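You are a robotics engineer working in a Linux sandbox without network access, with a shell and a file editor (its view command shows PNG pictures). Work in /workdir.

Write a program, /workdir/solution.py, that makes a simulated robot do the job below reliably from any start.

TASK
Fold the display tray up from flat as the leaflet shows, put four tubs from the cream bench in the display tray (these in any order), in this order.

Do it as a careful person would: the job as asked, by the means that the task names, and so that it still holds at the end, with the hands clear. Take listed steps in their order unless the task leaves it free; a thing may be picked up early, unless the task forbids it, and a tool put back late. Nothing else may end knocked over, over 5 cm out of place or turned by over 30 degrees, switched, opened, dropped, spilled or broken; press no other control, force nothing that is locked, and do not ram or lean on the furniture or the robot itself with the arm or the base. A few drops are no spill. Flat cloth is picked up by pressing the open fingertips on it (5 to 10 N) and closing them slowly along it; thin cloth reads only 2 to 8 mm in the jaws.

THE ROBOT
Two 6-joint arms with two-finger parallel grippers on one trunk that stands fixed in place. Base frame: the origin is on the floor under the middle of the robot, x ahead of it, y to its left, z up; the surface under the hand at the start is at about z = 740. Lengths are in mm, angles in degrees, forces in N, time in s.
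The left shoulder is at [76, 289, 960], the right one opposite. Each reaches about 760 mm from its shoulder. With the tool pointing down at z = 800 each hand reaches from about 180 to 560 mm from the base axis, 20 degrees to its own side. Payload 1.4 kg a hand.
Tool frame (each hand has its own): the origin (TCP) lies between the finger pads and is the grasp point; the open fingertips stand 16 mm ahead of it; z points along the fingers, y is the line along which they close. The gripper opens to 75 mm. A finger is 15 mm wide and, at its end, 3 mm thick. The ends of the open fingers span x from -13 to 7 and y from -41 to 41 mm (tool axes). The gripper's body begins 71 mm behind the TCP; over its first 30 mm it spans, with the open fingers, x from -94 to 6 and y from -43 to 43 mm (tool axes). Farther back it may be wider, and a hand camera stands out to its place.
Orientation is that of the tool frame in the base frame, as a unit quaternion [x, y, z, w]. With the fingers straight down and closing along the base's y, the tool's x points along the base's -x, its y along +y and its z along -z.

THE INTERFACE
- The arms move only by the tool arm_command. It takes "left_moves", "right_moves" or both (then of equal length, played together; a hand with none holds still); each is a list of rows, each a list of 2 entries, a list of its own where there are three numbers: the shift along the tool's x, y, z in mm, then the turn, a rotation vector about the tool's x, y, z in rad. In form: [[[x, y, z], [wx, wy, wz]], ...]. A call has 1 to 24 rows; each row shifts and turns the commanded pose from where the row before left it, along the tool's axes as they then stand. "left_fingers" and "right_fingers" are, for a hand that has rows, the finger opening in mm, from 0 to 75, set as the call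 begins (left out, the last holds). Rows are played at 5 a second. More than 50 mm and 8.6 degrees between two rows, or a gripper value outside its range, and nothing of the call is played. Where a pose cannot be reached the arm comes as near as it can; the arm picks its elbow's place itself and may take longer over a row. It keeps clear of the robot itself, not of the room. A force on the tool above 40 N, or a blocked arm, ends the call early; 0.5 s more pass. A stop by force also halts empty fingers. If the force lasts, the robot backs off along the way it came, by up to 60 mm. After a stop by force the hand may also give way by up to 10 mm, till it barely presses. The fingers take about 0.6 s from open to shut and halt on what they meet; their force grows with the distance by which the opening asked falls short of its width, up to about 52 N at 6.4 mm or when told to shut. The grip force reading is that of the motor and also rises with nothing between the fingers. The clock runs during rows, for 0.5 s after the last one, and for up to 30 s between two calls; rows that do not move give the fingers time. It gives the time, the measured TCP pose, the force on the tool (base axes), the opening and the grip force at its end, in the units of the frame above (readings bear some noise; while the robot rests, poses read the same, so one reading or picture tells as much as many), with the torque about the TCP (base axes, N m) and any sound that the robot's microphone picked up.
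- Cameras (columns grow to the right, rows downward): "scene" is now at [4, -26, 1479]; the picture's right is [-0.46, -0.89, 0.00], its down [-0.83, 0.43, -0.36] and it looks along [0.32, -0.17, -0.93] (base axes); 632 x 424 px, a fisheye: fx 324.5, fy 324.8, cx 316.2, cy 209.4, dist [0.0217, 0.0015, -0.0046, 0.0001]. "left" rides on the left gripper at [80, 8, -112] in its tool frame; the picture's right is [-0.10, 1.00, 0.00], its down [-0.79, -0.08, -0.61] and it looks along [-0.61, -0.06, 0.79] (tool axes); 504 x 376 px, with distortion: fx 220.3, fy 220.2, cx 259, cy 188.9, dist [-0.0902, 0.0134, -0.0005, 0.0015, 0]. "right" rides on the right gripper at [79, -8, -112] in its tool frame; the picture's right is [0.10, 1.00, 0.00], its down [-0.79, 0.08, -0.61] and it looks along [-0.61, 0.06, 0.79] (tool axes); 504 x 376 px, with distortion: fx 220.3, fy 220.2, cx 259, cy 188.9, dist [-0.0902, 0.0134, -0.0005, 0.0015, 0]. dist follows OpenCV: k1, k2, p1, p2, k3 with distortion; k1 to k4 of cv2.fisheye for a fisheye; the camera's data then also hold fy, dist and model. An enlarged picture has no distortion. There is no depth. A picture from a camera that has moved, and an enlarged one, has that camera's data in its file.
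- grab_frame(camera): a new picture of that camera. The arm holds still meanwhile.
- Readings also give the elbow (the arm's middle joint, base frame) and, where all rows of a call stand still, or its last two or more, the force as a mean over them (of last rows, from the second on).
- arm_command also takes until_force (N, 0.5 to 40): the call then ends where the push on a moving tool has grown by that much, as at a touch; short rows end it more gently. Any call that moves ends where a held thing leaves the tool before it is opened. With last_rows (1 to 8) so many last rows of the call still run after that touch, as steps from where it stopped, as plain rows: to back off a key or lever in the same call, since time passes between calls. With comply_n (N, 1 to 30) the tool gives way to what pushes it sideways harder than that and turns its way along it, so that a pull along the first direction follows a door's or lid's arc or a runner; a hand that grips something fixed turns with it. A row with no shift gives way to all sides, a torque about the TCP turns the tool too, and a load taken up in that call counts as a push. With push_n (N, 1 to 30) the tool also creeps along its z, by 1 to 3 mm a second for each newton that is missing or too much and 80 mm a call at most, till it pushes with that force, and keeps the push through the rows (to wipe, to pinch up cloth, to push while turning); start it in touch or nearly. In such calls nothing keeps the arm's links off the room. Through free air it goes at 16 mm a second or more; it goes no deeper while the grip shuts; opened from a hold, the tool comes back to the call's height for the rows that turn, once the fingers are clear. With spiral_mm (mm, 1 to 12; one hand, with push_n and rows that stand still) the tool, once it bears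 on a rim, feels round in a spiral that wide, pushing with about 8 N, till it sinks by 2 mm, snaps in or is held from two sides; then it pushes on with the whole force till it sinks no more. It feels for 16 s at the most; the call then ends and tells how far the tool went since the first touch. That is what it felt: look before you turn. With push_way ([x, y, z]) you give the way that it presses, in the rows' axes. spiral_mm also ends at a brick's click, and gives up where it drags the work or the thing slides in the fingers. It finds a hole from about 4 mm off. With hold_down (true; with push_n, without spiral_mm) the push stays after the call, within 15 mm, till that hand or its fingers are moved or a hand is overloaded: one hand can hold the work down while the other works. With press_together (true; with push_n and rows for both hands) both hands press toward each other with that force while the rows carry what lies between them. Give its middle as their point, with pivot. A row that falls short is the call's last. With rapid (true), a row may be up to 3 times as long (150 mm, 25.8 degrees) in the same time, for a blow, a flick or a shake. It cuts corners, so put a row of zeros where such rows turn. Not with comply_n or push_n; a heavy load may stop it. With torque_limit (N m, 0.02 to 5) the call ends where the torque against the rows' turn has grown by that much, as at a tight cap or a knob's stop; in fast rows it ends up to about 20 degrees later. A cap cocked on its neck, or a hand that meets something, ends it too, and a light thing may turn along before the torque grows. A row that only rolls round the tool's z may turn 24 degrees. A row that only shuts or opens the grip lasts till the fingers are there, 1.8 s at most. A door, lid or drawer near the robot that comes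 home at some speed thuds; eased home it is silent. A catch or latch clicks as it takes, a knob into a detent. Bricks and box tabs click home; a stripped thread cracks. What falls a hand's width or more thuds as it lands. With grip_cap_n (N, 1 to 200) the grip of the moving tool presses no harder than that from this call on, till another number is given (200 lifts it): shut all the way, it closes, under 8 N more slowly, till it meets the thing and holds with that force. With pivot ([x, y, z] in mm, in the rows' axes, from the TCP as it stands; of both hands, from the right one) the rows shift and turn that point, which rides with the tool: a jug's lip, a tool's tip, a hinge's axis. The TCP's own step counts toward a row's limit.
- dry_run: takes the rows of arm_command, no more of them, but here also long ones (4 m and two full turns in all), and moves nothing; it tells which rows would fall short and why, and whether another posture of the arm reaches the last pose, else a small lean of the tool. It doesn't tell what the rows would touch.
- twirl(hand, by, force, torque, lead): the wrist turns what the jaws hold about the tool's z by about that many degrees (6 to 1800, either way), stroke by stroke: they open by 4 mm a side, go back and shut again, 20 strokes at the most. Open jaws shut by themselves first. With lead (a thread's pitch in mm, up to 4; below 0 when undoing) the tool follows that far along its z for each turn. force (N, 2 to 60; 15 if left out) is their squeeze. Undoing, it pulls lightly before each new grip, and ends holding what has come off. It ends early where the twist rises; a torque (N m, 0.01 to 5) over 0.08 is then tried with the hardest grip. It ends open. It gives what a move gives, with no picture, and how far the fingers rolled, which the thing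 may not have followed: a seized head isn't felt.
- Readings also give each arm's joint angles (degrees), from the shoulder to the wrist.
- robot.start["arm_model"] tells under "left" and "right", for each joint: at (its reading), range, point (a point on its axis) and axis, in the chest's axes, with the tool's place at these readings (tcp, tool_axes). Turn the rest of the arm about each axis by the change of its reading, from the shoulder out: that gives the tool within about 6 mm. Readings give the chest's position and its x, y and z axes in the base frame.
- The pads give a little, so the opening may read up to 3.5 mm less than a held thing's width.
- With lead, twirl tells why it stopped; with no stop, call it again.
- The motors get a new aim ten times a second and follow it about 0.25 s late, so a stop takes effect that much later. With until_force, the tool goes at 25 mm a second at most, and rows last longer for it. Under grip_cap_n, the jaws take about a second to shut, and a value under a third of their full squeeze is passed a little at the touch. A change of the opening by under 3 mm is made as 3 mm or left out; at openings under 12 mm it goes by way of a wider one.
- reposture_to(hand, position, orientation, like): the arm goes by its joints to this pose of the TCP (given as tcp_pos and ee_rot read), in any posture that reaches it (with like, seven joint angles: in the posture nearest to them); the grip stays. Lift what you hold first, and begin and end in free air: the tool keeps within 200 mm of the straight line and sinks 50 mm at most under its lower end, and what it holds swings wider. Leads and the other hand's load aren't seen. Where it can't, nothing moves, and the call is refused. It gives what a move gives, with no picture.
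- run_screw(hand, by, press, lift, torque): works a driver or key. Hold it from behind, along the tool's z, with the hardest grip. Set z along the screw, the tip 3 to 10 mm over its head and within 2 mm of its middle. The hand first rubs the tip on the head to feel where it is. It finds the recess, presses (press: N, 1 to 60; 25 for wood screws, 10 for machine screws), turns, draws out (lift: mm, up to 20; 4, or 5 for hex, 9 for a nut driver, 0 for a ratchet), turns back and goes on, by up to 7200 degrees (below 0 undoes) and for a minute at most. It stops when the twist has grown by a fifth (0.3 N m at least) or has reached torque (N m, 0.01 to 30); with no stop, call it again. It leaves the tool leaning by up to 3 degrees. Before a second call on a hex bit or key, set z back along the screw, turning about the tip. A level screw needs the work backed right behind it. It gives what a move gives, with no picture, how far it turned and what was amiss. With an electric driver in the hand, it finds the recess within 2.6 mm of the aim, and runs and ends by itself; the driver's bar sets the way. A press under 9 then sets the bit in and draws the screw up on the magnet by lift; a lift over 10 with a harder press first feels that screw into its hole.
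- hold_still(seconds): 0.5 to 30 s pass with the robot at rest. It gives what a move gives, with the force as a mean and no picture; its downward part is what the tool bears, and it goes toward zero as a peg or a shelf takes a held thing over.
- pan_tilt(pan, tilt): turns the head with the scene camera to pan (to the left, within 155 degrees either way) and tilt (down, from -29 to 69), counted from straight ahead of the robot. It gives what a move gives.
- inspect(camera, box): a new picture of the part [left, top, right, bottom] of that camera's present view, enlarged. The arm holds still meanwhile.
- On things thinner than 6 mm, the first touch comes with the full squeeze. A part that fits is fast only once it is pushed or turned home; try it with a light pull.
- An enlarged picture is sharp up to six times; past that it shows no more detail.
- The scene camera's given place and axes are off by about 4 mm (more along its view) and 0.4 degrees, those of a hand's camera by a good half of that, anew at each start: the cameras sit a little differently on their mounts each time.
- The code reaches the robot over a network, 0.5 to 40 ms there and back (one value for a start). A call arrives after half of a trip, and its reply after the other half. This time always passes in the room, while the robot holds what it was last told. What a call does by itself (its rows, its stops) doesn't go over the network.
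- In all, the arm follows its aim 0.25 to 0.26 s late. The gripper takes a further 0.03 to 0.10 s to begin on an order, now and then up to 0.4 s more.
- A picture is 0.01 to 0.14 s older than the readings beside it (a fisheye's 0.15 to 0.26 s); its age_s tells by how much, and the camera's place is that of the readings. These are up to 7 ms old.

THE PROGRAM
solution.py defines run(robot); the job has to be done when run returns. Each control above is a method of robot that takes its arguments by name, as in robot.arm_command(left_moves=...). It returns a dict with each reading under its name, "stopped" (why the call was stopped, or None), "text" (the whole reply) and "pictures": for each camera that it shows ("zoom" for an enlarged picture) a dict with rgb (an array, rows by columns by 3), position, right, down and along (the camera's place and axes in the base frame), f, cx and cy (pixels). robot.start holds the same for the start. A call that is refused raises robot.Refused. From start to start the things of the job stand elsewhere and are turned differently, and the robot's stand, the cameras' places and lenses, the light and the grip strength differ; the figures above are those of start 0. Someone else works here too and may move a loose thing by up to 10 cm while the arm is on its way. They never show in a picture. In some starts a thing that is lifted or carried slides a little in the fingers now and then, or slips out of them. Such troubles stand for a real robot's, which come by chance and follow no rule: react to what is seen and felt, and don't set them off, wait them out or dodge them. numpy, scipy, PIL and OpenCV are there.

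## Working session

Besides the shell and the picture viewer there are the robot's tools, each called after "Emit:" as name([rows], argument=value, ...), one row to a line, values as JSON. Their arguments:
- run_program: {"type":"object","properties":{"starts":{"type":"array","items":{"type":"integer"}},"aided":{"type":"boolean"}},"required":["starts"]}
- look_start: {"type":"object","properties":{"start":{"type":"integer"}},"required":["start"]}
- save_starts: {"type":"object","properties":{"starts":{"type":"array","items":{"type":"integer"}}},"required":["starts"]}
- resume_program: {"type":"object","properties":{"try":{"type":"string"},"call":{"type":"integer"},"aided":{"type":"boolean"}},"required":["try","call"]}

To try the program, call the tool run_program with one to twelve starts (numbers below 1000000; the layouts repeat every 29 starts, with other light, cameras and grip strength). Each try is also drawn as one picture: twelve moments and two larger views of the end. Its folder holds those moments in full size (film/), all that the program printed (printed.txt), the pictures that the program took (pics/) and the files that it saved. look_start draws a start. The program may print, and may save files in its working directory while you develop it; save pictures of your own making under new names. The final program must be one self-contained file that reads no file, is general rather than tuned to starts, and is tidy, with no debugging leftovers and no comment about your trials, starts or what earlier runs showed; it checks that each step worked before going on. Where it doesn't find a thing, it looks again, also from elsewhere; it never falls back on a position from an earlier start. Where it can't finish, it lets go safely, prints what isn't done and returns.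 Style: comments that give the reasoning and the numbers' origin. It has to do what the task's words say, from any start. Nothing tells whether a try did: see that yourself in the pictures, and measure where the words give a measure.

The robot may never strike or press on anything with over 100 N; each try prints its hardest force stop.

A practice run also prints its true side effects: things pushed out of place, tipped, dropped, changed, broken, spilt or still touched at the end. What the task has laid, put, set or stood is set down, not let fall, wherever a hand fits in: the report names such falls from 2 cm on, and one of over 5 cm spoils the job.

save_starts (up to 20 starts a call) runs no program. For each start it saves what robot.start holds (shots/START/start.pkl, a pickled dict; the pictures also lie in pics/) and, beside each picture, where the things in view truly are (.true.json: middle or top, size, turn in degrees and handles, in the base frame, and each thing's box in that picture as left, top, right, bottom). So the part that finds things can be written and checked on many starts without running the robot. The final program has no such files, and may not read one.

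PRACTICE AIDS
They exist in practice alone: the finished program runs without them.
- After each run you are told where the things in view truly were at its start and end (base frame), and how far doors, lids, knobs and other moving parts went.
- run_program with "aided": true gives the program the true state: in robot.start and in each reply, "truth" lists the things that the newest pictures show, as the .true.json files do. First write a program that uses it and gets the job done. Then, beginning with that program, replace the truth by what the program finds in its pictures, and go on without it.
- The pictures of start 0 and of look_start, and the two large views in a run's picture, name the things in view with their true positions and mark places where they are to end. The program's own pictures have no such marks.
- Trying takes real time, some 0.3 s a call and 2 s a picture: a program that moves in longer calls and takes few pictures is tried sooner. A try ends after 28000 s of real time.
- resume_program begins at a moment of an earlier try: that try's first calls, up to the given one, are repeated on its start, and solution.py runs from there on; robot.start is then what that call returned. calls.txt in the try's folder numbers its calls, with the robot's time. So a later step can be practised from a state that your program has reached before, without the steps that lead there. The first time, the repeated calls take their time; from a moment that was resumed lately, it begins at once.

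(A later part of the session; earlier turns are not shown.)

```bash
cd /workdir; sed -n 471,925p fin/a_base.py
```

```text
    for sy in (-1, 1):
        panels["wall", sy] = Panel("base", (0, WALL_CREASE * sy, CARD / 2), (sy, 0, 0),
                                   np.multiply(wall, (1, sy)))
        for sx in (-1, 1):
            panels["ear", sy, sx] = Panel(("wall", sy), (EAR_CREASE * sx, 0, CARD / 2), (0, -sx, 0),
                                          np.multiply(ear, (sx, sy)))
    for sx in (-1, 1):
        parent = "base"
        for name, *size in (("outer", END_CREASE, 136.3, 82.8, 82.8),
                            ("top", 136.3, 143.1, 78.6, 78.6), ("inner", 143.1, 189, 78.6, 76.1)):
            panels[name, sx] = Panel(parent, (size[0] * sx, 0, CARD / 2), (0, -sx, 0),
                                     np.multiply(box(*size), (sx, 1)))
            parent = (name, sx)
    return panels


def outline_samples(outline):
    """Points every 5 mm round a panel, and the outline's direction there; the tabs are left out."""
    corners = np.c_[outline, np.zeros(len(outline))]
    points, tangents = [], []
    for a, b in zip(corners, np.roll(corners, -1, 0)):
        count = int(norm(b - a) / 5)
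        for i in range(count):
            p = a + (b - a) * (i + 0.5) / count
            if not (abs(p[0]) > 188 and 24 < abs(p[1]) < 62):
                points.append(p)
                tangents.append(unit(b - a))
    return np.array(points), np.array(tangents)


PANELS = lay_out_panels()
HINGES = list(PANELS)[1:]
SAMPLES = {name: outline_samples(panel.outline) for name, panel in PANELS.items()}


def panel_frames(state):
    """Pose of each panel for a tray state: x, y, yaw and the hinge angles, in radians."""
    frames = {"base": (rot(UP * state[2]), on_bench(state[:2]))}
    for name, angle in zip(HINGES, state[3:]):
        panel = PANELS[name]
        R, t = frames[panel.parent]
        M = rot(np.multiply(panel.axis, angle))
        frames[name] = (R @ M, R @ (panel.pivot - M @ panel.pivot) + t)
    return frames


def panel_edges(state):
    """For each panel, its outline on the lower face and on the upper face, and the direction."""
    edges = []
    for name, (R, t) in panel_frames(state).items():
        points, tangents = SAMPLES[name]
        lower = points @ R.T + t
        edges.append(np.array([lower, lower + CARD * R[:, 2], tangents @ R.T]))
    return edges


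def panel_bodies(state):
    return [np.vstack(edge[:2]) for edge in panel_edges(state)]


def normals(pic, points, tangents):
    """Unit normals of the outline in the picture, and the pixels per mm along it."""
    d = project(pic, points + tangents) - project(pic, points)
    scale = norm(d) + 1e-9
    return np.c_[d[:, 1], -d[:, 0]] / scale[:, None], scale


def silhouette(pic, state):
    """The outline samples on the tray's silhouette: face, index, pixel and outward normal."""
    mask = np.zeros(pic["rgb"].shape[:2], "u1")
    for body in panel_bodies(state):
        body = body[in_view(pic, body)]
        if len(body) > 2:
            fill_hull(mask, project(pic, body))
    lower, upper, tangents = np.concatenate(panel_edges(state), axis=1)
    a, b = project(pic, lower), project(pic, upper)
    across, scale = normals(pic, lower, tangents)
    usable = in_view(pic, lower) & (scale > 0.25 * pic["f"] / norm(lower - pic["position"]))
    parts = []
    for normal in (across, -across):
        face = (((b - a) * normal).sum(1) > 0).astype(int)
        pixels = np.where(face[:, None], b, a)
        free = [sample(mask, pixels + k * normal, 1, order=0) == 0 for k in (2, 5)]
        keep = np.flatnonzero(usable & free[0] & free[1])
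        parts.append((face[keep], keep, pixels[keep], normal[keep]))
    return [np.concatenate(pair) for pair in zip(*parts)]


def find_edges(red, teal, pixels, normal, reach, beyond):
    """Along each normal, the steepest rise in red that has teal before it and none beyond.

    The print and the cut edges also rise in red, but the teal goes on behind them."""
    steps = np.arange(-reach, reach + 0.01, 0.5)

    def along(image, offsets):
        line = np.add.outer(steps, offsets)
        return sample(image, pixels[:, None, None] + line[..., None] * normal[:, None, None], np.nan)

    r, t = along(red, [-4, -1, 1, 4]), along(teal, [-4, *np.linspace(4, max(beyond, 4), 5)])
    rise = np.nan_to_num(r[..., 2] - r[..., 1])
    valid = (t[..., 0] > 0.07) & ~(t[..., 1:] > 0.04).any(-1) & (r[..., 3] > r[..., 0] + 25)
    score = np.where(valid, rise, 0) * (1 - 0.5 * np.abs(steps) / reach)
    i, j = np.arange(len(pixels)), score.argmax(1).clip(1, len(steps) - 2)
    a, b, c = rise[i, j - 1], rise[i, j], rise[i, j + 1]
    peak = steps[j] + 0.5 * np.clip(0.5 * (a - c) / np.minimum(a - 2 * b + c, -1e-6), -1, 1)
    return pixels + normal * peak[:, None], score[i, j] > 10


def cut_edge_fit(pic, teal, state, name):
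    """How well the tan top edge of a wall or an ear shows where this state puts it (0 to 1)."""
    points, tangents = SAMPLES[name]
    top = np.abs(points[:, 1]) > 113
    top &= np.abs(points[:, 0]) > 100 if name[0] == "ear" else np.abs(points[:, 0]) < 80
    R, t = panel_frames(state)[name]
    points = (points[top] + UP * CARD / 2) @ R.T + t
    step = normals(pic, points, tangents[top] @ R.T)[0]
    step *= (pic["f"] / norm(points - pic["position"]))[:, None]
    pixels = project(pic, points)
    on, beside = ([sample(teal, pixels + mm * step, 0.05) for mm in offsets]
                  for offsets in ((-1, 0, 1), (-4.5, 4.5)))
    return np.mean((np.min(on, 0) < 0.06) & (np.max(beside, 0) > 0.09))


def find_fingertips(pic, expected):
    """Pixels of the two dark fingertips, which point up the picture, or None."""
    grey = cv2.GaussianBlur(pic["rgb"][..., 1].astype("f4"), (0, 0), 0.8)
    mm = pic["f"] / 150  # the tips are 150 mm from the camera
    tips = []
    for u, v in expected:
        x0, y0 = max(int(u - 9 * mm), 0), max(int(v - 9 * mm), 0)
        patch = grey[y0:int(v + 14 * mm), x0:int(u + 9 * mm)]
        ground = np.percentile(patch[:int(3 * mm)], 20)
        finger = np.percentile(patch[-int(4 * mm):], 15)
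        if ground < finger + 35:
            return None
        # The slits in the card are as dark as a finger, but only 1 mm wide.
        dark = cv2.morphologyEx((patch < (ground + finger) / 2).astype("u1"), cv2.MORPH_OPEN, disc(int(mm)))
        count, labels, stats, _ = cv2.connectedComponentsWithStats(dark)
        if count < 2:
            return None
        rows, columns = np.nonzero(labels == 1 + stats[1:, cv2.CC_STAT_AREA].argmax())
        if rows.min() < 2:
            return None
        tips.append([x0 + columns[rows < rows.min() + 1.5 * mm].mean(), y0 + rows.min() - 0.5])
    return np.array(tips)


class Belief:
    """One Kalman filter over the errors of the arms and cameras and the state of the tray.

    The hands truly lie several degrees off their readings, which is over 10 mm at the
    fingertips, and a 3 mm edge has to be met. So each arm has, in this order: six joint
    offsets, six joint sags per N m, its base's error and its camera's error."""

    ARM = {"left": np.arange(0, 24), "right": np.arange(24, 48)}
    SCENE, TRAY = np.arange(48, 54), np.arange(54, 69)
    PLAY = np.arange(69, 75)  # what the model leaves out: new for each picture
    SIZE = 75

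    def __init__(self, arms):
        self.arms = arms
        rad = np.radians
        arm = np.r_[rad([1, 2, 2, 2.5, 1, 2.5]), rad([0.01, 0.15, 0.15, 0.5, 0.5, 0.3]),
                    2, 2, 2, rad([0.4] * 3), 1.5, 1.5, 3, rad([0.25] * 3)]
        spread = np.r_[arm, arm, 3, 3, 5, rad([0.4] * 3), 50, 50, 0.3, [1e-4] * 12, [1] * 6]
        self.x, self.P = np.zeros(self.SIZE), np.diag(spread ** 2)
        self.rise = dict.fromkeys(HANDS, 0.0)  # of the fingertips over where the pictures put them

    @property
    def tray(self):
        return self.x[self.TRAY]

    @property
    def centre(self):
        return self.tray[:2]

    @property
    def yaw(self):
        return np.degrees(self.tray[2])

    def hinge(self, *name):
        return np.degrees(self.tray[3 + HINGES.index(name)])

    def reset(self, index, value, spread):
        self.P[index, :] = self.P[:, index] = 0
        self.P[index, index] = np.square(spread)
        self.x[index] = value

    def set_pose(self, centre, yaw, spread):
        """Forgets the tray's pose; a spread in mm stands for 0.4 degrees per mm as well."""
        self.reset(self.TRAY[:3], [*centre, np.radians(yaw)], [spread, spread, spread * 0.007])

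    def set_hinge(self, name, degrees, spread=3):
        self.reset(self.TRAY[3 + HINGES.index(name)], np.radians(degrees), np.radians(spread))

    def hand_map(self, hand, p, R):
        """The matrix that turns the state into the hand's error (shift, turn) at this reading."""
        arm, A = self.arms[hand], np.zeros((6, self.SIZE))
        q = arm.solve(p, R)
        if q is not None:
            J = arm.jacobian(q)
            A[:, self.ARM[hand][:18]] = np.c_[J, J * arm.gravity(q), carried_to(p - arm.points[0])]
        return A

    def true_pose(self, hand, p, R):
        error = self.hand_map(hand, p, R) @ self.x
        return p + error[:3] + UP * self.rise[hand], rot(error[3:]) @ R

    def reading_for(self, hand, p, R):
        """What the hand has to read in order to be truly at this pose."""
        reading = (p, R)
        for _ in range(2):
            error = self.hand_map(hand, *reading) @ self.x
            reading = (p - error[:3] - UP * self.rise[hand], rot(-error[3:]) @ R)
        return reading

    def feel_height(self, hand, believed, known):
        """The pictures leave the fingertips' height 2 mm in doubt, and a touch only 1 mm."""
        self.rise[hand] += 0.7 * np.clip(known - believed, -5, 5)

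    def camera_map(self, pic, hand=None, reading=None):
        """The matrix that turns the state into the error of the scene camera or a hand's."""
        if hand is None:
            return np.eye(self.SIZE)[self.SCENE]
        self.reset(self.PLAY, 0, np.r_[[0.6] * 3, np.radians([0.25] * 3)])
        A = self.hand_map(hand, *reading)
        A[:, self.PLAY] = np.eye(6)
        A = carried_to(pic["position"] - reading[0]) @ A
        A[:, self.ARM[hand][18:]] = np.kron(np.eye(2), reading[1] @ MOUNT[hand])
        return A

    def corrected(self, pic, hand=None, reading=None):
        return displaced(pic, self.camera_map(pic, hand, reading) @ self.x)

    def see_fingertips(self, pic, hand, reading, opening):
        """Ties the hand's camera to its own fingertips (at x = 6 in the tool's frame)."""
        p, R = reading
        tips = np.array([p + R @ [6, g * (opening / 2 + 1.2), TIP] for g in (1, -1)])
        index, axes = self.ARM[hand][18:], np.kron(np.eye(2), R @ MOUNT[hand])

        def pixels(error):
            return project(displaced(pic, axes @ error), tips).ravel()

        expected = pixels(self.x[index])
        seen = find_fingertips(pic, expected.reshape(2, 2))
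        if seen is None:
            return False
        J = np.zeros((4, self.SIZE))
        J[:, index] = np.array([pixels(self.x[index] + d) - expected
                                for d in np.eye(6) * 1e-4]).T / 1e-4
        firmness = np.linalg.inv(J @ self.P @ J.T + np.eye(4) * (0.12 * pic["f"] / 150) ** 2)
        miss = seen.ravel() - expected
        if miss @ firmness @ miss > 25:  # five standard deviations: that is not a fingertip
            return False
        gain = self.P @ J.T @ firmness
        self.x = self.x + gain @ miss
        self.P = self.P - gain @ J @ self.P
        return True

    def see_tray(self, pic, hand=None, reading=None, least=0.35):
        """Fits the silhouette, coarse to fine, and returns the share of the outline that was found.

        A fit is refused, with 0, below the least share or more than nine standard deviations off."""
        M = np.vstack([self.camera_map(pic, hand, reading), np.eye(self.SIZE)[self.TRAY]])
        prior, C = M @ self.x, M @ self.P @ M.T
        firmness, z = np.linalg.inv(C), prior
        red = cv2.GaussianBlur(pic["rgb"][..., 0].astype("f4"), (0, 0), 0.6)
        teal = tealness(pic["rgb"])
        mm = pic["f"] / (220 if hand else 900)  # pixels per mm at the usual distance
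        for reach in (24, 24, 12, 6, 3, 3) if hand else (16, 12, 6, 3, 3):
            face, index, pixels, normal = silhouette(displaced(pic, z[:6]), z[6:])
            if len(index) < 20:
                return 0
            edge, found = find_edges(red, teal, pixels, normal, max(reach * mm, 3), min(reach, 12) * mm)

            def misfit(z):
                points = np.concatenate(panel_edges(z[6:]), axis=1)[face, index]
                return ((project(displaced(pic, z[:6]), points) - edge) * normal).sum(1)[found]

            r = misfit(z)
            J = np.zeros((len(r), len(z)))
            for j in np.flatnonzero(np.diag(C) > 4e-8):
                J[:, j] = (misfit(z + np.eye(len(z))[j] * 1e-4) - r) / 1e-4
            scale, dz = max(reach / 6, 0.6) * mm, np.zeros(len(z))
            for _ in range(5):
                # Cauchy weights shed what the hands hide; three neighbours count as one sample.
                weight = 1 / (3 * (scale ** 2 + (r + J @ dz) ** 2))
                H = (J.T * weight) @ J
                dz = -np.linalg.solve(H + firmness, (J.T * weight) @ r + firmness @ (z - prior))
            z, r = z + dz, r + J @ dz
        found, surprise = (np.abs(r) < 1.5 * mm).sum() / len(index), (z - prior) @ firmness @ (z - prior)
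        if found < least or surprise > 80:
            return 0
        gain = self.P @ M.T @ firmness
        self.x = self.x + gain @ (z - prior)
        P = self.P - gain @ (C - np.linalg.inv(H + firmness)) @ gain.T
        self.P = (P + P.T) / 2
        return found

    def see_classified_tray(self, pic, least):
        """From the head, a flat long wall has nearly the outline of one raised by 30 degrees.

        So a wall that is taken to be half up is also tried flat, and the better fit decides."""
        half_up = [("wall", sy) for sy in (-1, 1)
                   if 10 < self.hinge("wall", sy) < 65 and abs(self.hinge("ear", sy, 1)) < 10]
        before, fits = (self.x, self.P), []
        for wall in [None] + half_up:
            self.x, self.P = (a.copy() for a in before)
            if wall:
                self.set_hinge(wall, 0, spread=6)
            fits.append((self.see_tray(pic, least=least), self.x, self.P))
        found, self.x, self.P = max(fits, key=lambda fit: fit[0])
        return found

    def search_tray(self, view):
        """Slides the tray's shape over the whole top view at every yaw, and takes the best."""
        # Tubs may hide two thirds of the tray, so their orange speaks for it too, if less.
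        things = (view.teal | (orangeness(view.rgb) > 0.3)).astype("u1")
        things = cv2.morphologyEx(things, cv2.MORPH_CLOSE, disc(4))
        evidence = np.where(view.teal, 1, 1.5 * things - 1).astype("f4")
        pad = 60  # cells: half the blank's diagonal and the walls' parallax
        evidence = cv2.copyMakeBorder(evidence, *[pad] * 4, cv2.BORDER_CONSTANT, value=-1)
        best = (0, None, None)
        middle = view.places.mean((0, 1))
        column, row = np.round(view.cells(middle)).astype(int)
        # Folded, it is so nearly square that only the lesser turn tells its ends from its sides.
        most = 44 if self.tray[3:].min() > np.radians(60) else 90
        for yaw in self.yaw + np.arange(-most, most, 4):
            mask = view.cover(panel_bodies(np.r_[middle, np.radians(yaw), self.tray[3:]]))
            shape = np.pad(mask, pad)[row:row + 2 * pad + 1, column:column + 2 * pad + 1]
            fit = cv2.matchTemplate(evidence, shape.astype("f4"), cv2.TM_CCORR) / shape.sum()
            if fit.max() > best[0]:
                best = (fit.max(), view.places[np.unravel_index(fit.argmax(), fit.shape)], yaw)
        if best[1] is not None:
            self.set_pose(best[1], best[2], 12)
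        return best[1] is not None

    def classify(self, view, part):
        """Tells by the teal that it shows whether a long wall or an end is up, and else how it lies."""
        kind, sign = part
        if kind == "wall":
            names = [part, ("ear", sign, -1), ("ear", sign, 1)]
            shapes = [(84, *(self.hinge(*ear) for ear in names[1:])), (55, -37, -37),
                      *((angle, 0, 0) for angle in range(0, 61, 15))]
        else:
            names = [part, ("top", sign), ("inner", sign)]
            shapes = [(90, 90, 90), (48, 50, 60), (48, 50, 15),
                      *((angle, 3, 3) for angle in range(0, 61, 10))]
        evidence, scores = np.where(view.teal, 1, -1), []
        for shape in shapes:
            state = self.tray
            state[[3 + HINGES.index(name) for name in names]] = np.radians(shape)
            scores.append((evidence * view.cover(panel_bodies(state))).sum())
        # A half rolled end covers 350 cells more than a shut one, but may be seen edge-on with
        # only half of them teal. So a shut end must leave three quarters of them bare.
        scores[0] -= 175 * (kind == "outer")
        best = int(np.argmax(scores))
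        for name, angle in zip(names, shapes[best]):
            self.set_hinge(name, angle, spread=6 if best else 2)

    def measure_hinge(self, pic, name, angles):
        """Takes for a wall or an ear the angle at which its top edge shows best."""
        teal, state, fits = tealness(pic["rgb"]), self.tray, []
        for angle in angles:
            state[3 + HINGES.index(name)] = np.radians(angle)
            fits.append(cut_edge_fit(pic, teal, state, name))
        fits = np.array(fits)
        if fits.max() < 0.5:
            return False
        best = (np.abs(angles - angles[fits.argmax()]) < 10) & (fits > fits.max() - 0.15)
        self.set_hinge(name, angles[best].mean(), 2)
        return True


# ---------------------------------------------------------------- a tub that has fallen

# A tub in any attitude: its middle, and the direction from its foot to its lid.
Attitude = namedtuple("Attitude", "middle axis")
PLAIN, ORANGE, TEAL = range(3)


def cast_at_tubs(eye, rays, tubs):
    """For each tub and ray, the distance at which they meet (or infinity) and the colour there."""
    w = eye - tubs.middle
    slope, start = tubs.axis @ rays.T + 1e-9, (w * tubs.axis).sum(1)[:, None]
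    # A ray is inside where it is both within the round wall and between the two ends.
    a, b = 1 + 1e-9 - slope ** 2, w @ rays.T - start * slope
    c = norm(w)[:, None] ** 2 - start ** 2 - TUB_RADIUS ** 2
    root, half = np.sqrt(np.maximum(b * b - a * c, 0)), TUB_HEIGHT / 2 / np.abs(slope)
    enter = np.maximum((-b - root) / a, -start / slope - half)
    leave = np.minimum((-b + root) / a, -start / slope + half)
    # From the foot up: a grey metal rim, the orange label, its teal band, and the orange lid.
    band = np.digitize(start + enter * slope + TUB_HEIGHT / 2, (4, 53, 73))
    return np.where(enter < leave, enter, np.inf), np.take((PLAIN, ORANGE, TEAL, ORANGE), band)


class Sight:
    """A bundle of a camera's rays round a point, and what the tray and known tubs account for."""

    STEP = 4.0  # mm between the rays; the teal band is 20 wide

    def __init__(self, pic, point, tray, standing):
        self.eye = pic["position"]
        ahead = unit(point - self.eye)
        right = unit(np.cross(pic["down"], ahead))
        targets = point + grid((0, 0), 92, self.STEP) @ [right, np.cross(ahead, right)]
        self.rays = (targets - self.eye) / norm(targets - self.eye)[:, None]
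        self.depth, known = np.full(len(targets), np.inf), np.full(len(targets), PLAIN)
        things = [(self.cast_at_panel(PANELS[name], *frame), TEAL)
                  for name, frame in panel_frames(tray).items()]
        for foot in standing:
            tub = Attitude(np.array([foot + UP * TUB_HEIGHT / 2]), UP[None])
            things.append([row[0] for row in cast_at_tubs(self.eye, self.rays, tub)])
        for distance, colour in things:
            known = np.where(distance < self.depth, colour, known)
            self.depth = np.minimum(self.depth, distance)
        pixels = project(pic, targets)
        orange = sample(np.clip((redness(pic["rgb"]) - 0.05) / 0.06, 0, 1), pixels)
        teal = sample(np.clip(tealness(pic["rgb"]) / 0.09, 0, 1), pixels)
        # White letters fill half of the band, so teal counts half as much as orange.
        misfit = np.array([orange + teal / 2, 1 - orange + teal / 2, orange + (1 - teal) / 2])
        misfit *= self.STEP ** 2
        self.gain, self.unexplained = np.choose(known, misfit) - misfit, np.choose(known, misfit).sum()

    def cast_at_panel(self, panel, R, t):
        eye, rays = (self.eye - t) @ R - UP * CARD / 2, self.rays @ R
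        distance = -eye[2] / (rays[:, 2] + 1e-9)
        spots = (eye + distance[:, None] * rays)[:, :2]
        inside = (spots > np.min(panel.outline, 0)) & (spots < np.max(panel.outline, 0))
        return np.where(inside.all(1) & (distance > 0), distance, np.inf)

    def score(self, tubs):
        """For each tub, the area (square mm) that it would explain, less what it would get wrong."""
        distance, colour = cast_at_tubs(self.eye, self.rays, tubs)
        return (np.choose(colour, self.gain) * (distance < self.depth + 4)).sum(1)


def fit_attitude(sights, place):
    """Tries random attitudes round a place, and then ever nearer to the best of them.

    Returns the area, in the mean of the sights, that the best leaves unexplained, and the best."""
    random = np.random.default_rng(0).normal
    middles, axes = on_bench(place, 35) + random(0, 24, (3000, 3)), random(0, (1, 1, 0.5), (3000, 3))
    for spread in np.geomspace(10, 0.5, 14):
        axes = axes / norm(axes)[:, None]
        resting = BENCH + TUB_HEIGHT / 2 * np.abs(axes[:, 2]) + TUB_RADIUS * norm(axes[:, :2])
        middles[:, 2] = np.maximum(middles[:, 2], resting)
        scores = np.mean([sight.score(Attitude(middles, axes)) for sight in sights], axis=0)
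        parents = np.repeat(np.argsort(-scores)[:12], 25)
        # Of each parent's 25 children one is itself, and one the same turned end for end.
        child = np.arange(len(parents))[:, None] % 25
        steps = random(0, spread, (2, len(parents), 3)) * (child > 1)
        middles = middles[parents] + steps[0]
        axes = axes[parents] * np.where(child == 1, -1, 1) + steps[1] / 30
    return np.mean([sight.unexplained for sight in sights]) - scores.max(), Attitude(middles[0], axes[0])
```

```bash
cd /workdir; cat fin/b_motion.py; sed -n 1,330p fin/c_job.py
```

```text
# ---------------------------------------------------------------- moving the hands

# A true pose of the TCP, and the force that the tool is to exert at one of its points.
Aim = namedtuple("Aim", "p R force at", defaults=(None, (0, 0, TIP)))


class Hands:
    """Moves the hands through true poses, leading the soft joints by their load and friction."""

    STIFFNESS = np.array([250, 300, 220, 22, 15, 10.0])      # N m per rad of each joint's give
    FRICTION = np.radians([0.08, 0.28, 0.2, 0.6, 0.6, 0.7])  # how far each trails its aim
    ROW_MM, ROW_DEGREES = 38, 5.5  # the limits of a row, less room for that lead

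    def __init__(self, robot, arms, belief):
        self.robot, self.arms, self.belief = robot, arms, belief
        self.reply = robot.start
        self.clicks = 0
        self.meant, self.sent, self.lead = {}, {}, {}
        self.adrift = set(HANDS)  # whose commanded pose is known only to within the joints' give
        for hand in HANDS:
            self.count_from(hand, self.reading(hand))

    def count_from(self, hand, pose):
        """Rows are relative, so the commanded pose has to be tracked here."""
        self.meant[hand] = self.sent[hand] = pose
        self.lead[hand] = np.zeros(6)

    def reading(self, hand):
        return (np.array(self.reply[hand + "_tcp_pos"], float),
                Rotation.from_quat(self.reply[hand + "_ee_rot"]).as_matrix())

    def pose(self, hand):
        return self.belief.true_pose(hand, *self.reading(hand))

    def opening(self, hand):
        return self.reply[hand + "_gripper_width"]

    def command_for(self, hand, aim):
        """The joints are springs: to push, the command lies beyond the pose by their give."""
        arm = self.arms[hand]
        p, R = self.belief.reading_for(hand, aim.p, aim.R)
        q = arm.solve(p, R)
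        if aim.force is None or q is None:
            return p, R
        torque = arm.jacobian(q).T @ np.r_[aim.force, np.cross(R @ aim.at, aim.force)] / 1000
        return arm.pose(q + torque / self.STIFFNESS)

    def reaches(self, hand, aims, spare=2):
        return all(self.arms[hand].slack(*self.command_for(hand, aim)) > spare for aim in aims)

    def nimble(self, hand, aim):
        """With its elbow bent by less than 44 degrees, the arm trails its aim by up to 20 mm."""
        q = self.arms[hand].solve(*self.command_for(hand, aim))
        return q is not None and q[2] > np.radians(44)

    def drawn_in(self, hand, aim):
        """The aim itself, or else the nearest one toward the turret that the arm reaches."""
        inward = np.r_[unit(self.arms[hand].turret - aim.p[:2]), 0]
        aims = (Aim(aim.p + inward * mm, aim.R) for mm in range(0, 100, 5))
        return next((nearer for nearer in aims if self.reaches(hand, [nearer], 0)), aim)

    def row(self, hand, pose):
        arm = self.arms[hand]
        before, after = arm.solve(*self.meant[hand]), arm.solve(*pose)
        self.meant[hand] = pose
        if before is not None and after is not None:
            self.lead[hand] = np.clip(self.lead[hand] + 2 * (after - before),
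                                      -self.FRICTION, self.FRICTION)
            pose = arm.pose(after + self.lead[hand])
        (p, R), self.sent[hand] = self.sent[hand], pose
        return [(R.T @ (pose[0] - p)).tolist(), rotvec(R.T @ pose[1]).tolist()]

    def play(self, paths, fingers=None, **options):
        """Plays one commanded pose a row; a hand whose path has ended waits for the other."""
        options.update({hand + "_fingers": opening for hand, opening in (fingers or {}).items()})
        length = max(map(len, paths.values()))
        for first in range(0, length, 24):
            before = dict(self.meant), dict(self.sent), dict(self.lead)
            rows = {hand + "_moves": [self.row(hand, path[min(i, len(path) - 1)])
                                      for i in range(first, min(first + 24, length))]
                    for hand, path in paths.items()}
            try:
                self.reply = self.robot.arm_command(**rows, **options)
            except self.robot.Refused as refusal:
                self.meant, self.sent, self.lead = before
                raise Interrupted(f"refused: {refusal}") from None
            self.clicks += self.reply["text"].count("click")
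            if self.reply["stopped"] or "out of reach" in self.reply["text"]:
                # A stop sets the commanded pose of either hand, moving or not, to where it is.
                for hand in HANDS:
                    self.count_from(hand, self.reading(hand))
                self.adrift = set(HANDS)
                reason = self.reply["stopped"] or "a pose is out of reach"
                if "left the tool" in reason:
                    raise Slipped(reason)
                raise (Touched if "force" in reason else Interrupted)(reason)

    def move(self, aims, step=30, **options):
        """Straight lines through each hand's aims, at most step mm a row."""
        paths = {}
        for hand, stops in aims.items():
            paths[hand] = path = []
            p, R = self.meant[hand]
            for aim in [stops] if isinstance(stops, Aim) else stops:
                p1, R1 = self.command_for(hand, aim)
                if self.arms[hand].solve(p1, R1) is None:  # the arm would tilt the hand far off
                    raise Interrupted(f"the {hand} hand cannot get to {aim.p.round()}")
                count = 1 + int(max(norm(p1 - p) / step, degrees_between(R, R1) / self.ROW_DEGREES))
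                path += [(p + (p1 - p) * u, R @ rot(rotvec(R.T @ R1) * u))
                         for u in np.arange(1, count + 1) / count]
                p, R = p1, R1
        self.play(paths, **options)

    def swing(self, aims, **options):
        """Through free air in joint space, where no limit can lie between two reachable poses."""
        paths = {}
        for hand, aim in aims.items():
            arm = self.arms[hand]
            if not self.reaches(hand, [aim], 0):
                raise Interrupted(f"the {hand} hand cannot get to {aim.p.round()}")
            if hand in self.adrift:
                self.settle(hand)
            q0, q1 = arm.solve(*self.meant[hand]), arm.solve(*self.command_for(hand, aim))
            if q0 is None:
                q0 = np.radians(self.reply[hand + "_joint angles"])[Arm.JOINTS]
            tenths = [arm.pose(q) for q in np.linspace(q0, q1, 11)]
            pace = max(max(norm(a[0] - b[0]) / self.ROW_MM, degrees_between(a[1], b[1]) / self.ROW_DEGREES)
                       for a, b in zip(tenths, tenths[1:]))
            paths[hand] = [arm.pose(q) for q in np.linspace(q0, q1, int(10 * pace) + 2)[1:]]
        self.play(paths, **options)

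    def grip(self, hand, opening, force=200, rows=1):
        self.play({hand: [self.meant[hand]] * rows}, {hand: opening}, grip_cap_n=force)

    def shut(self, hand):
        """Makes one blunt tip of the two fingers."""
        self.grip(hand, 0)
        if self.opening(hand) > 1:
            raise Interrupted("something is caught between the fingers")

    def settle(self, hand):
        """Sends the hand, in free air, to where it is: the commanded pose is then known exactly."""
        p, R = self.reading(hand)
        with suppress(self.robot.Refused):
            self.reply = self.robot.reposture_to(
                hand=hand, position=p.tolist(), orientation=Rotation.from_matrix(R).as_quat().tolist(),
                like=list(self.reply[hand + "_joint angles"]))
            self.count_from(hand, (p, R))
            self.adrift.remove(hand)


class Side:
    """One side of the tray: U points outward through it, V along it, and Z up from the bench."""

    def __init__(self, belief, outward, sign, stretch=0):
        self.belief, self.outward, self.sign, self.stretch = belief, np.array(outward), sign, stretch
        self.along = np.cross(self.outward, [0, 0, 1]) * sign

    @classmethod
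    def facing(cls, belief, hand):
        """The side that faces this hand, with V pointing away from the robot."""
        outward = max([(1, 0, 0), (-1, 0, 0), (0, 1, 0), (0, -1, 0)],
                      key=lambda axis: (rot_z(belief.yaw) @ axis)[1] * SIDE[hand])
        # Upright, a hand serves a tray up to 500 mm from its turret. Each degree of lean
        # toward the robot adds 3 mm to that, as the wrist is 180 mm from the fingertips.
        distance = max(norm(belief.centre - arm.turret) for arm in belief.arms.values())
        return cls(belief, outward, SIDE[hand], max(distance - 500, 0) / 3)

    @property
    def axes(self):
        return rot_z(self.belief.yaw) @ np.c_[self.outward, self.along, UP]

    def point(self, *place):
        return on_bench(self.belief.centre) + self.axes @ place

    def aim(self, place, lean, back=0, force=None, offset=0, twist=0):
        """Fingertips at this place, closing along U, with the hand's camera on the -V side.

        The hand leans outward by lean and toward -V by back. The offset moves the working
        point outward from between the fingertips, onto one finger. The twist swings the
        camera outward round the fingers."""
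        A = self.axes @ rot_y(lean) @ rot_x(back + self.stretch) @ rot_z(twist)
        y, z = A[:, 0] * self.sign, -A[:, 2]
        R, at = np.c_[np.cross(y, z), y, z], np.array([0, offset * self.sign, TIP])
        return Aim(self.point(*place) - R @ at, R, None if force is None else self.axes @ force, at)

    def place_of(self, pose, offset=0):
        p, R = pose
        return self.axes.T @ (p + R @ [0, offset * self.sign, TIP] - self.point(0, 0, 0))


# ---------------------------------------------------------------- looking

class Lookout:
    """Finds the tray and the tubs, and keeps the belief in step with the pictures."""

    # Head pan and tilt, and where the left hand waits (the right one mirrors it). The first
    # view shows the whole bench past the arms; the others uncover what those hid.
    VIEWS = [((0, 60), (230, 430, 980)), ((25, 55), (90, 540, 1010)), ((-25, 55), (330, 150, 1000))]
    SLOT = 36.0  # a tub this far off both axes has 23 mm to the next and 18 mm to the walls

    def __init__(self, robot, hands, belief):
        self.robot, self.hands, self.belief = robot, hands, belief
        self.gaze = self.scene = self.bench = None
        self.tubs, self.filled, self.free = [], [], []
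        self.expected = None  # where tubs were left standing; one that shows elsewhere is suspect
        self.suspect = None   # where a tub may have fallen over

    def picture(self, camera):
        return self.robot.grab_frame(camera=camera)["pictures"][camera]

    def enlarged(self, camera, pic, point, half):
        """The square, half mm each way, round a point in that camera's present picture."""
        height, width = pic["rgb"].shape[:2]
        size = np.clip(half * pic["f"] / norm(point - pic["position"]), 20, height / 2 - 1)
        middle = np.clip(project(pic, point), size, [width - size, height - size])
        box = [int(v) for v in (*(middle - size), *(middle + size))]
        return self.robot.inspect(camera=camera, box=box)["pictures"]["zoom"]

    def close_up(self, point, half):
        return self.enlarged("scene", self.scene, point, half)

    def from_hand(self, hand):
        """Pictures lag the readings, so the hand first stands still for a row."""
        self.hands.play({hand: [self.hands.meant[hand]]})
        return self.picture(hand)

    def refit_tray(self, hand):
        if not (self.belief.see_tray(self.from_hand(hand), hand, self.hands.reading(hand))
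                or self.belief.see_tray(self.tray_close_up())):
            raise Interrupted("the tray is not where it was")

    def confirm_tray(self, hand):
        """Refines the tray's pose from close by, and notices if it has been moved."""
        self.belief.set_pose(self.belief.centre, self.belief.yaw, 3)
        self.refit_tray(hand)

    def tray_astray(self, pic):
        """An arm may hide card, but it cannot make any show outside the tray's outline."""
        view = TopView(self.belief.corrected(pic))
        known = cv2.dilate(view.cover(panel_bodies(self.belief.tray)), disc(1))
        known |= cv2.dilate((orangeness(view.rgb) > 0.5).astype("u1"), disc(3))  # the tubs' labels
        near = (norm(view.places - self.belief.centre) < 220) & (self.bench.leaflet > 0)
        astray = (view.teal & near & (known == 0)).sum()
        return astray > 25  # cells: a strip 4 mm wide along half a wall

    def tray_close_up(self):
        return self.close_up(on_bench(self.belief.centre), 235)

    def tubs_from(self, hand, around):
        pic = self.from_hand(hand)
        return find_tubs(self.belief.corrected(pic, hand, self.hands.reading(hand)), around, 130)

    def angle_of(self, name, hand, lowest, highest):
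        """The angle of a wall or an ear, by the head's camera or else the hand's; None if unseen."""
        angles = np.arange(lowest, highest, 1.0)
        middle = panel_bodies(self.belief.tray)[list(PANELS).index(name)].mean(0)
        seen = self.belief.measure_hinge(self.belief.corrected(self.close_up(middle, 110)), name, angles)
        if not seen:
            pic = self.belief.corrected(self.from_hand(hand), hand, self.hands.reading(hand))
            seen = self.belief.measure_hinge(pic, name, angles)
        return self.belief.hinge(*name) if seen else None

    def park(self, place=VIEWS[0][1]):
        self.hands.swing({hand: Aim(np.multiply(place, [1.0, SIDE[hand], 1]), DOWN) for hand in HANDS})

    def survey(self, begun, firm):
        """Looks for the tray and all four tubs, from one view after another till they are seen.

        Begun are the long walls and ends that have been worked on, and firm those that are up."""
        self.tubs, self.filled, self.suspect = [], [], None
        scenes, tray_seen = [], False
        complete = {("outer", -1), ("outer", 1)} <= firm
        for gaze, place in self.VIEWS:
            self.park(place)
            if gaze != self.gaze:
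                self.gaze = gaze
                self.robot.pan_tilt(pan=gaze[0], tilt=gaze[1])
                self.robot.hold_still(seconds=0.5)
            self.scene = self.picture("scene")
            scenes.append(self.scene)
            if tray_seen:
                self.locate_tubs(complete)
            elif self.locate_tray(begun, firm, complete):
                tray_seen = True
                self.locate_tubs(complete)
                if complete:
                    self.look_into_tray()
            if len(self.tubs) + len(self.filled) >= 4 or self.suspect is not None:
                break
        if not tray_seen:
            raise Interrupted("the tray is nowhere to be seen")
        if self.suspect is None:
            self.suspect = self.locate_fallen(scenes)

    def locate_tray(self, begun, firm, complete):
        """Tries three accounts of the picture in turn: the tray is where and as it was left,
        it has been moved, or a part that was up has come down."""
        belief = self.belief
        view, before = TopView(belief.corrected(self.scene)), (belief.x, belief.P)
        if self.bench:
            view.teal &= self.bench.leaflet > -20  # its drawings of the tray are no card
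        accounts = [(False, begun - firm), (True, begun - firm), (True, begun)]
        for search, doubted in accounts if self.bench else accounts[2:]:
            belief.x, belief.P = (a.copy() for a in before)
            if search and not belief.search_tray(view):
                break
            belief.set_pose(belief.centre, belief.yaw, 12 if search else 6)
            for part in sorted(doubted):
                belief.classify(view, part)
            # Tubs hide up to a third of the finished tray's outline. A fit that finds less may have
            # latched on to the wrong edges, and so is good enough only after a search.
            least = (0.3 if search else 0.65) if complete else 0.45
            if belief.see_classified_tray(self.tray_close_up(), least):
                self.bench = self.bench or BenchMap(view, view.cover(panel_bodies(belief.tray)))
                if (search and doubted == begun) or not self.tray_astray(self.scene):
                    return True
        belief.x, belief.P = before
        return False

    def locate_tubs(self, complete):
        for tub in find_tubs(self.belief.corrected(self.scene), (450, 0), 600):
            new = all(norm(tub - other) > TUB_RADIUS for other in self.tubs)
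            if new and not (complete and self.in_tray(tub)) and self.bench.to_edge(tub[None])[0] > -20:
                self.tubs.append(tub)

    def locate_fallen(self, scenes):
        """A lying tub either passes for a standing one, or shows as orange that none explains."""
        known = self.tubs + self.filled
        for tub in known:
            if self.expected is not None and all(norm(tub - place) > 20 for place in self.expected):
                return tub
        if len(known) >= 4:
            return None
        places = grid((450, 0), 600, 4)
        points = on_bench(places[self.bench.to_edge(places) > -10], 35)
        stray = max((stray_orange(self.belief.corrected(pic), points, known) for pic in scenes), key=len)
        return densest(stray) if len(stray) > 22 else None  # 350 square mm, as in the tray

    def views_of(self, place):
        """The head's camera, and the nearer hand's from two sides."""
        hands, belief = self.hands, self.belief
        self.park()
        pics = [belief.corrected(self.close_up(on_bench(place, 35), 110))]
        hand = min(HANDS, key=lambda hand: norm(place - hands.arms[hand].turret))
        turret = hands.arms[hand].turret
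        for turn in (-45, 45):
            # From 120 mm off, the camera sees the tub short of the fingertips; it keeps within
            # 350 mm of the turret, so that the hand, 80 mm farther out, stays upright.
            out = place - (rot_z(heading(place - turret) + turn) @ [120, 0, 0])[:2] - turret
            eye = turret + out * min(350 / norm(out), 1)
            R = leaning(heading(place - eye), 0)
            aim = Aim(on_bench(eye, 180) - 80 * R[:, 0], R)
            if hands.reaches(hand, [aim]):
                hands.swing({hand: aim}, fingers={hand: 75})
                pics.append(belief.corrected(self.from_hand(hand), hand, hands.reading(hand)))
        self.park()
        return pics

    def examine(self, place):
        """The attitude of the tub that has fallen near this place, or None; and the other tubs.

        Any of those that seem to stand there may be the fallen one, so each is left out in turn."""
        pics, seen = self.views_of(place), self.tubs + self.filled

        def sights(standing):
            feet = [self.foot(tub) for tub in standing]
            return [Sight(pic, on_bench(place, 35), self.belief.tray, feet) for pic in pics]

        # A fall, and one tub more, each have to explain a tenth of a tub's side (3900 square mm).
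        accounts = [(np.mean([sight.unexplained for sight in sights(seen)]) - 390, None, seen)]
        choices = [self.other_than(tub) for tub in seen if norm(tub - place) < 90]
        for others in choices + [seen] * (len(seen) < 4):
            unexplained, tub = fit_attitude(sights(others), place)
            accounts.append((unexplained + 390 * (others is seen), tub, others))
        _, tub, others = min(accounts, key=lambda account: account[0])
        # A tub cannot rest at a tilt of under 10 degrees, so that is the fit's own error.
        if tub is None or (tub.axis[2] > 0.985 and tub.middle[2] < BENCH + TUB_HEIGHT / 2 + 15):
            tub, others = None, seen
        self.expected = others
        return tub, others

    def views_into_tray(self):
        """The head's camera, and then each hand's, which see it in other light."""
        centre = self.belief.centre
        yield self.belief.corrected(self.close_up(on_bench(centre, 60), 130))
        for hand in HANDS:
            # From 120 mm short of the tray's middle, the fingers hide nothing of its inside.
            self.hands.swing({hand: Aim(on_bench(centre - (120, 0), 200), DOWN)}, fingers={hand: 75})
            pic = self.belief.corrected(self.from_hand(hand), hand, self.hands.reading(hand))
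            self.park()
            yield pic

    def look_into_tray(self):
        """A slot counts as free only if all the orange in the tray is accounted for."""
        centre, turn = self.belief.centre, rot_z(self.belief.yaw)[:2, :2]
        slots = centre + grid((0, 0), self.SLOT, 2 * self.SLOT) @ turn.T
        mouth = on_bench(centre + grid((0, 0), 72, 3) @ turn.T, WALL)
        for pic in self.views_into_tray():
            lids = [lid for lid in find_lids(pic, centre) if self.in_tray(lid)]
            # 40 points are 360 square mm, a sixth of what the least visible tub shows.
            stray = stray_orange(pic, mouth, lids + self.tubs)
            if clear := len(stray) < 40:
                break
        self.suspect = None if clear else densest(stray)
        # A tub 15 mm off its slot is in the next one's way, and so counts as still to be placed.
        for lid in lids:
            (self.filled if len(lids) == 4 or norm(slots - lid).min() < 15 else self.tubs).append(lid)
        self.free = [slot for slot in slots if clear and all(norm(slot - lid) > 15 for lid in self.filled)]

    def in_tray(self, place):
        return np.abs((place - self.belief.centre) @ rot_z(self.belief.yaw)[:2, :2]).max() < WALL_CREASE

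    def foot(self, place):
        return on_bench(place, CARD if self.in_tray(place) else 0)

    def other_than(self, tub):
        return [other for other in self.tubs + self.filled if other is not tub]

    def free_on_bench(self, places, tubs):
        """Where a tub has room to stand, and the open fingers (41 mm each way) room to take it.

        Nearer than 245 mm ahead, the robot's own stand is in the hands' way."""
        free = (self.bench.to_edge(places) > 45) & (self.bench.to_leaflet(places) > 70) & (places[:, 0] > 245)
        return free & np.all([norm(places - tub) > 100 for tub in tubs], axis=0)

    def calibrate(self):
        """Each hand looks at the flat blank from four poses that spread its joints widely."""
        hands, belief = self.hands, self.belief
        looks = [((-70, 60, 160), 0, 0, 0), ((-30, 90, 125), -70, -20, 0),
                 ((-100, 60, 115), -50, 0, -25), ((0, 30, 125), 45, -20, -10)]
        for hand in HANDS:
            sign, good, tips_seen = SIDE[hand], 0, False
            for shift, yaw, sideways, forward in looks:
                p = on_bench(belief.centre) + np.multiply(shift, [1, sign, 1])
                R = rot_x(sideways * sign) @ rot_y(forward) @ rot_z(yaw * sign) @ DOWN
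                easy = np.array([360, 200 * sign, p[2]])  # the middle of the hand's reach
                aims = (Aim(p + (easy - p) * u, R) for u in np.linspace(0, 1, 21))
                aim = next((aim for aim in aims if hands.reaches(hand, [aim], 4)), None)
                if aim is None:
                    continue
                hands.swing({hand: aim}, fingers={hand: 75})
                pic, reading = self.from_hand(hand), hands.reading(hand)
                if not tips_seen:
                    tips = self.enlarged(hand, pic, reading[0] + reading[1] @ [6, 0, TIP], 54)
                    tips_seen = belief.see_fingertips(tips, hand, reading, hands.opening(hand))
                good += belief.see_tray(pic, hand, reading) > 0
            if good < 3:
                raise Interrupted(f"the {hand} hand did not see the blank where it was")
            hands.swing({hand: Aim(np.array([340, 260 * sign, BENCH + 200]), DOWN)})


# ---------------------------------------------------------------- moving the tubs

class Porter:
    """Carries a tub from one place to another, upright and clear of what is in between."""

    GRIP = 66.0    # the fingertips are then 30 mm down the tub and still above the tray's walls
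    HOVER = 135.0  # the open fingertips clear the lids by 39 mm
    SLIDE = 28.0   # as far as a tub can slide down in the fingers without leaving them
    CLEAR = 42.0   # that slide, and 14 mm for the arm's sag and for the corners that it cuts
    TOUCH = 12     # more than the joints' friction adds to the force on a straight way down
    SQUEEZE = 12   # holds so light a thing well; from about 16 N on its card wall keeps a dent

    def __init__(self, hands, lookout, belief):
        self.hands, self.lookout, self.belief = hands, lookout, belief
        self.failed = []  # hand, place and orientation of each grasp or release that went wrong

    @contextmanager
    def attempt(self, hand, place, R):
        """Stays on record unless it succeeds, so that the next one is made in another way."""
        self.failed.append((hand, place, R))
        yield
        self.failed.pop()

    def failures_at(self, place):
        return [(hand, R) for hand, where, R in self.failed if norm(where - place) < 30]

    @staticmethod
    def nearness_to_stand(hand, p, R):
        """The robot keeps the TCP and the hand's camera up to 40 mm off its stand, which it takes
        to reach 190 mm ahead and 835 mm up. This is how far either comes into that margin."""
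        points = np.array([p, p + R @ MOUNT_PLACE[hand]])
        return max(40 - norm(np.maximum(points[:, ::2] - (190, 835), 0)).min(), 0)

    def grasp_at(self, hand, place, lean, others):
        """The cost and orientation of the best grasp here that has this lean, or None."""
        out = place - self.hands.arms[hand].turret
        failed = [R for by, R in self.failures_at(place) if by == hand]
        options = []
        for turn in range(-60, 61, 10):
            R = leaning(heading(out) + turn, lean)
            if any(degrees_between(R, other) < 25 for other in failed):
                continue
            # Corners of the open fingers at the height of the lids.
            corners = [place + (R @ [x, y, 0])[:2] for x in (6, -25) for y in (-42, 42)]
            gap = min([norm(corners - other).min() - TUB_RADIUS for other in others] + [25])
            cramped = 25 - gap + self.nearness_to_stand(hand, on_bench(place, self.GRIP), R)
            options.append((0.1 * abs(turn) + 3 * cramped, R))
        for cost, R in sorted(options, key=lambda option: option[0]):
            # 10 mm either way allow for what the close look may still correct.
            aims = [Aim(on_bench(place + unit(out) * shift, height), R) for shift, height
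                    in ((10, self.HOVER), (10, self.GRIP), (-10, self.GRIP))]
            if self.hands.reaches(hand, aims):
                return cost, R
        return None

    def walls(self):
        """The corners of whatever card stands up."""
        tray = np.vstack(panel_bodies(self.belief.tray))
        return tray[tray[:, 2] > BENCH + 8, :2]

    def route(self, tub, goal, R, R1, others, offset):
        """Aims along the straight way, high enough that even a tub that slides catches nothing."""
        shares = np.linspace(0, 1, int(norm(goal - tub) / 25) + 2)
        places = tub + np.outer(shares, goal - tub)
        heights, walls = np.full(len(places), 20.0), self.walls()
        if len(walls):
            heights[norm(places[:, None] - walls).min(1) < 45] = WALL + CARD + self.CLEAR
```

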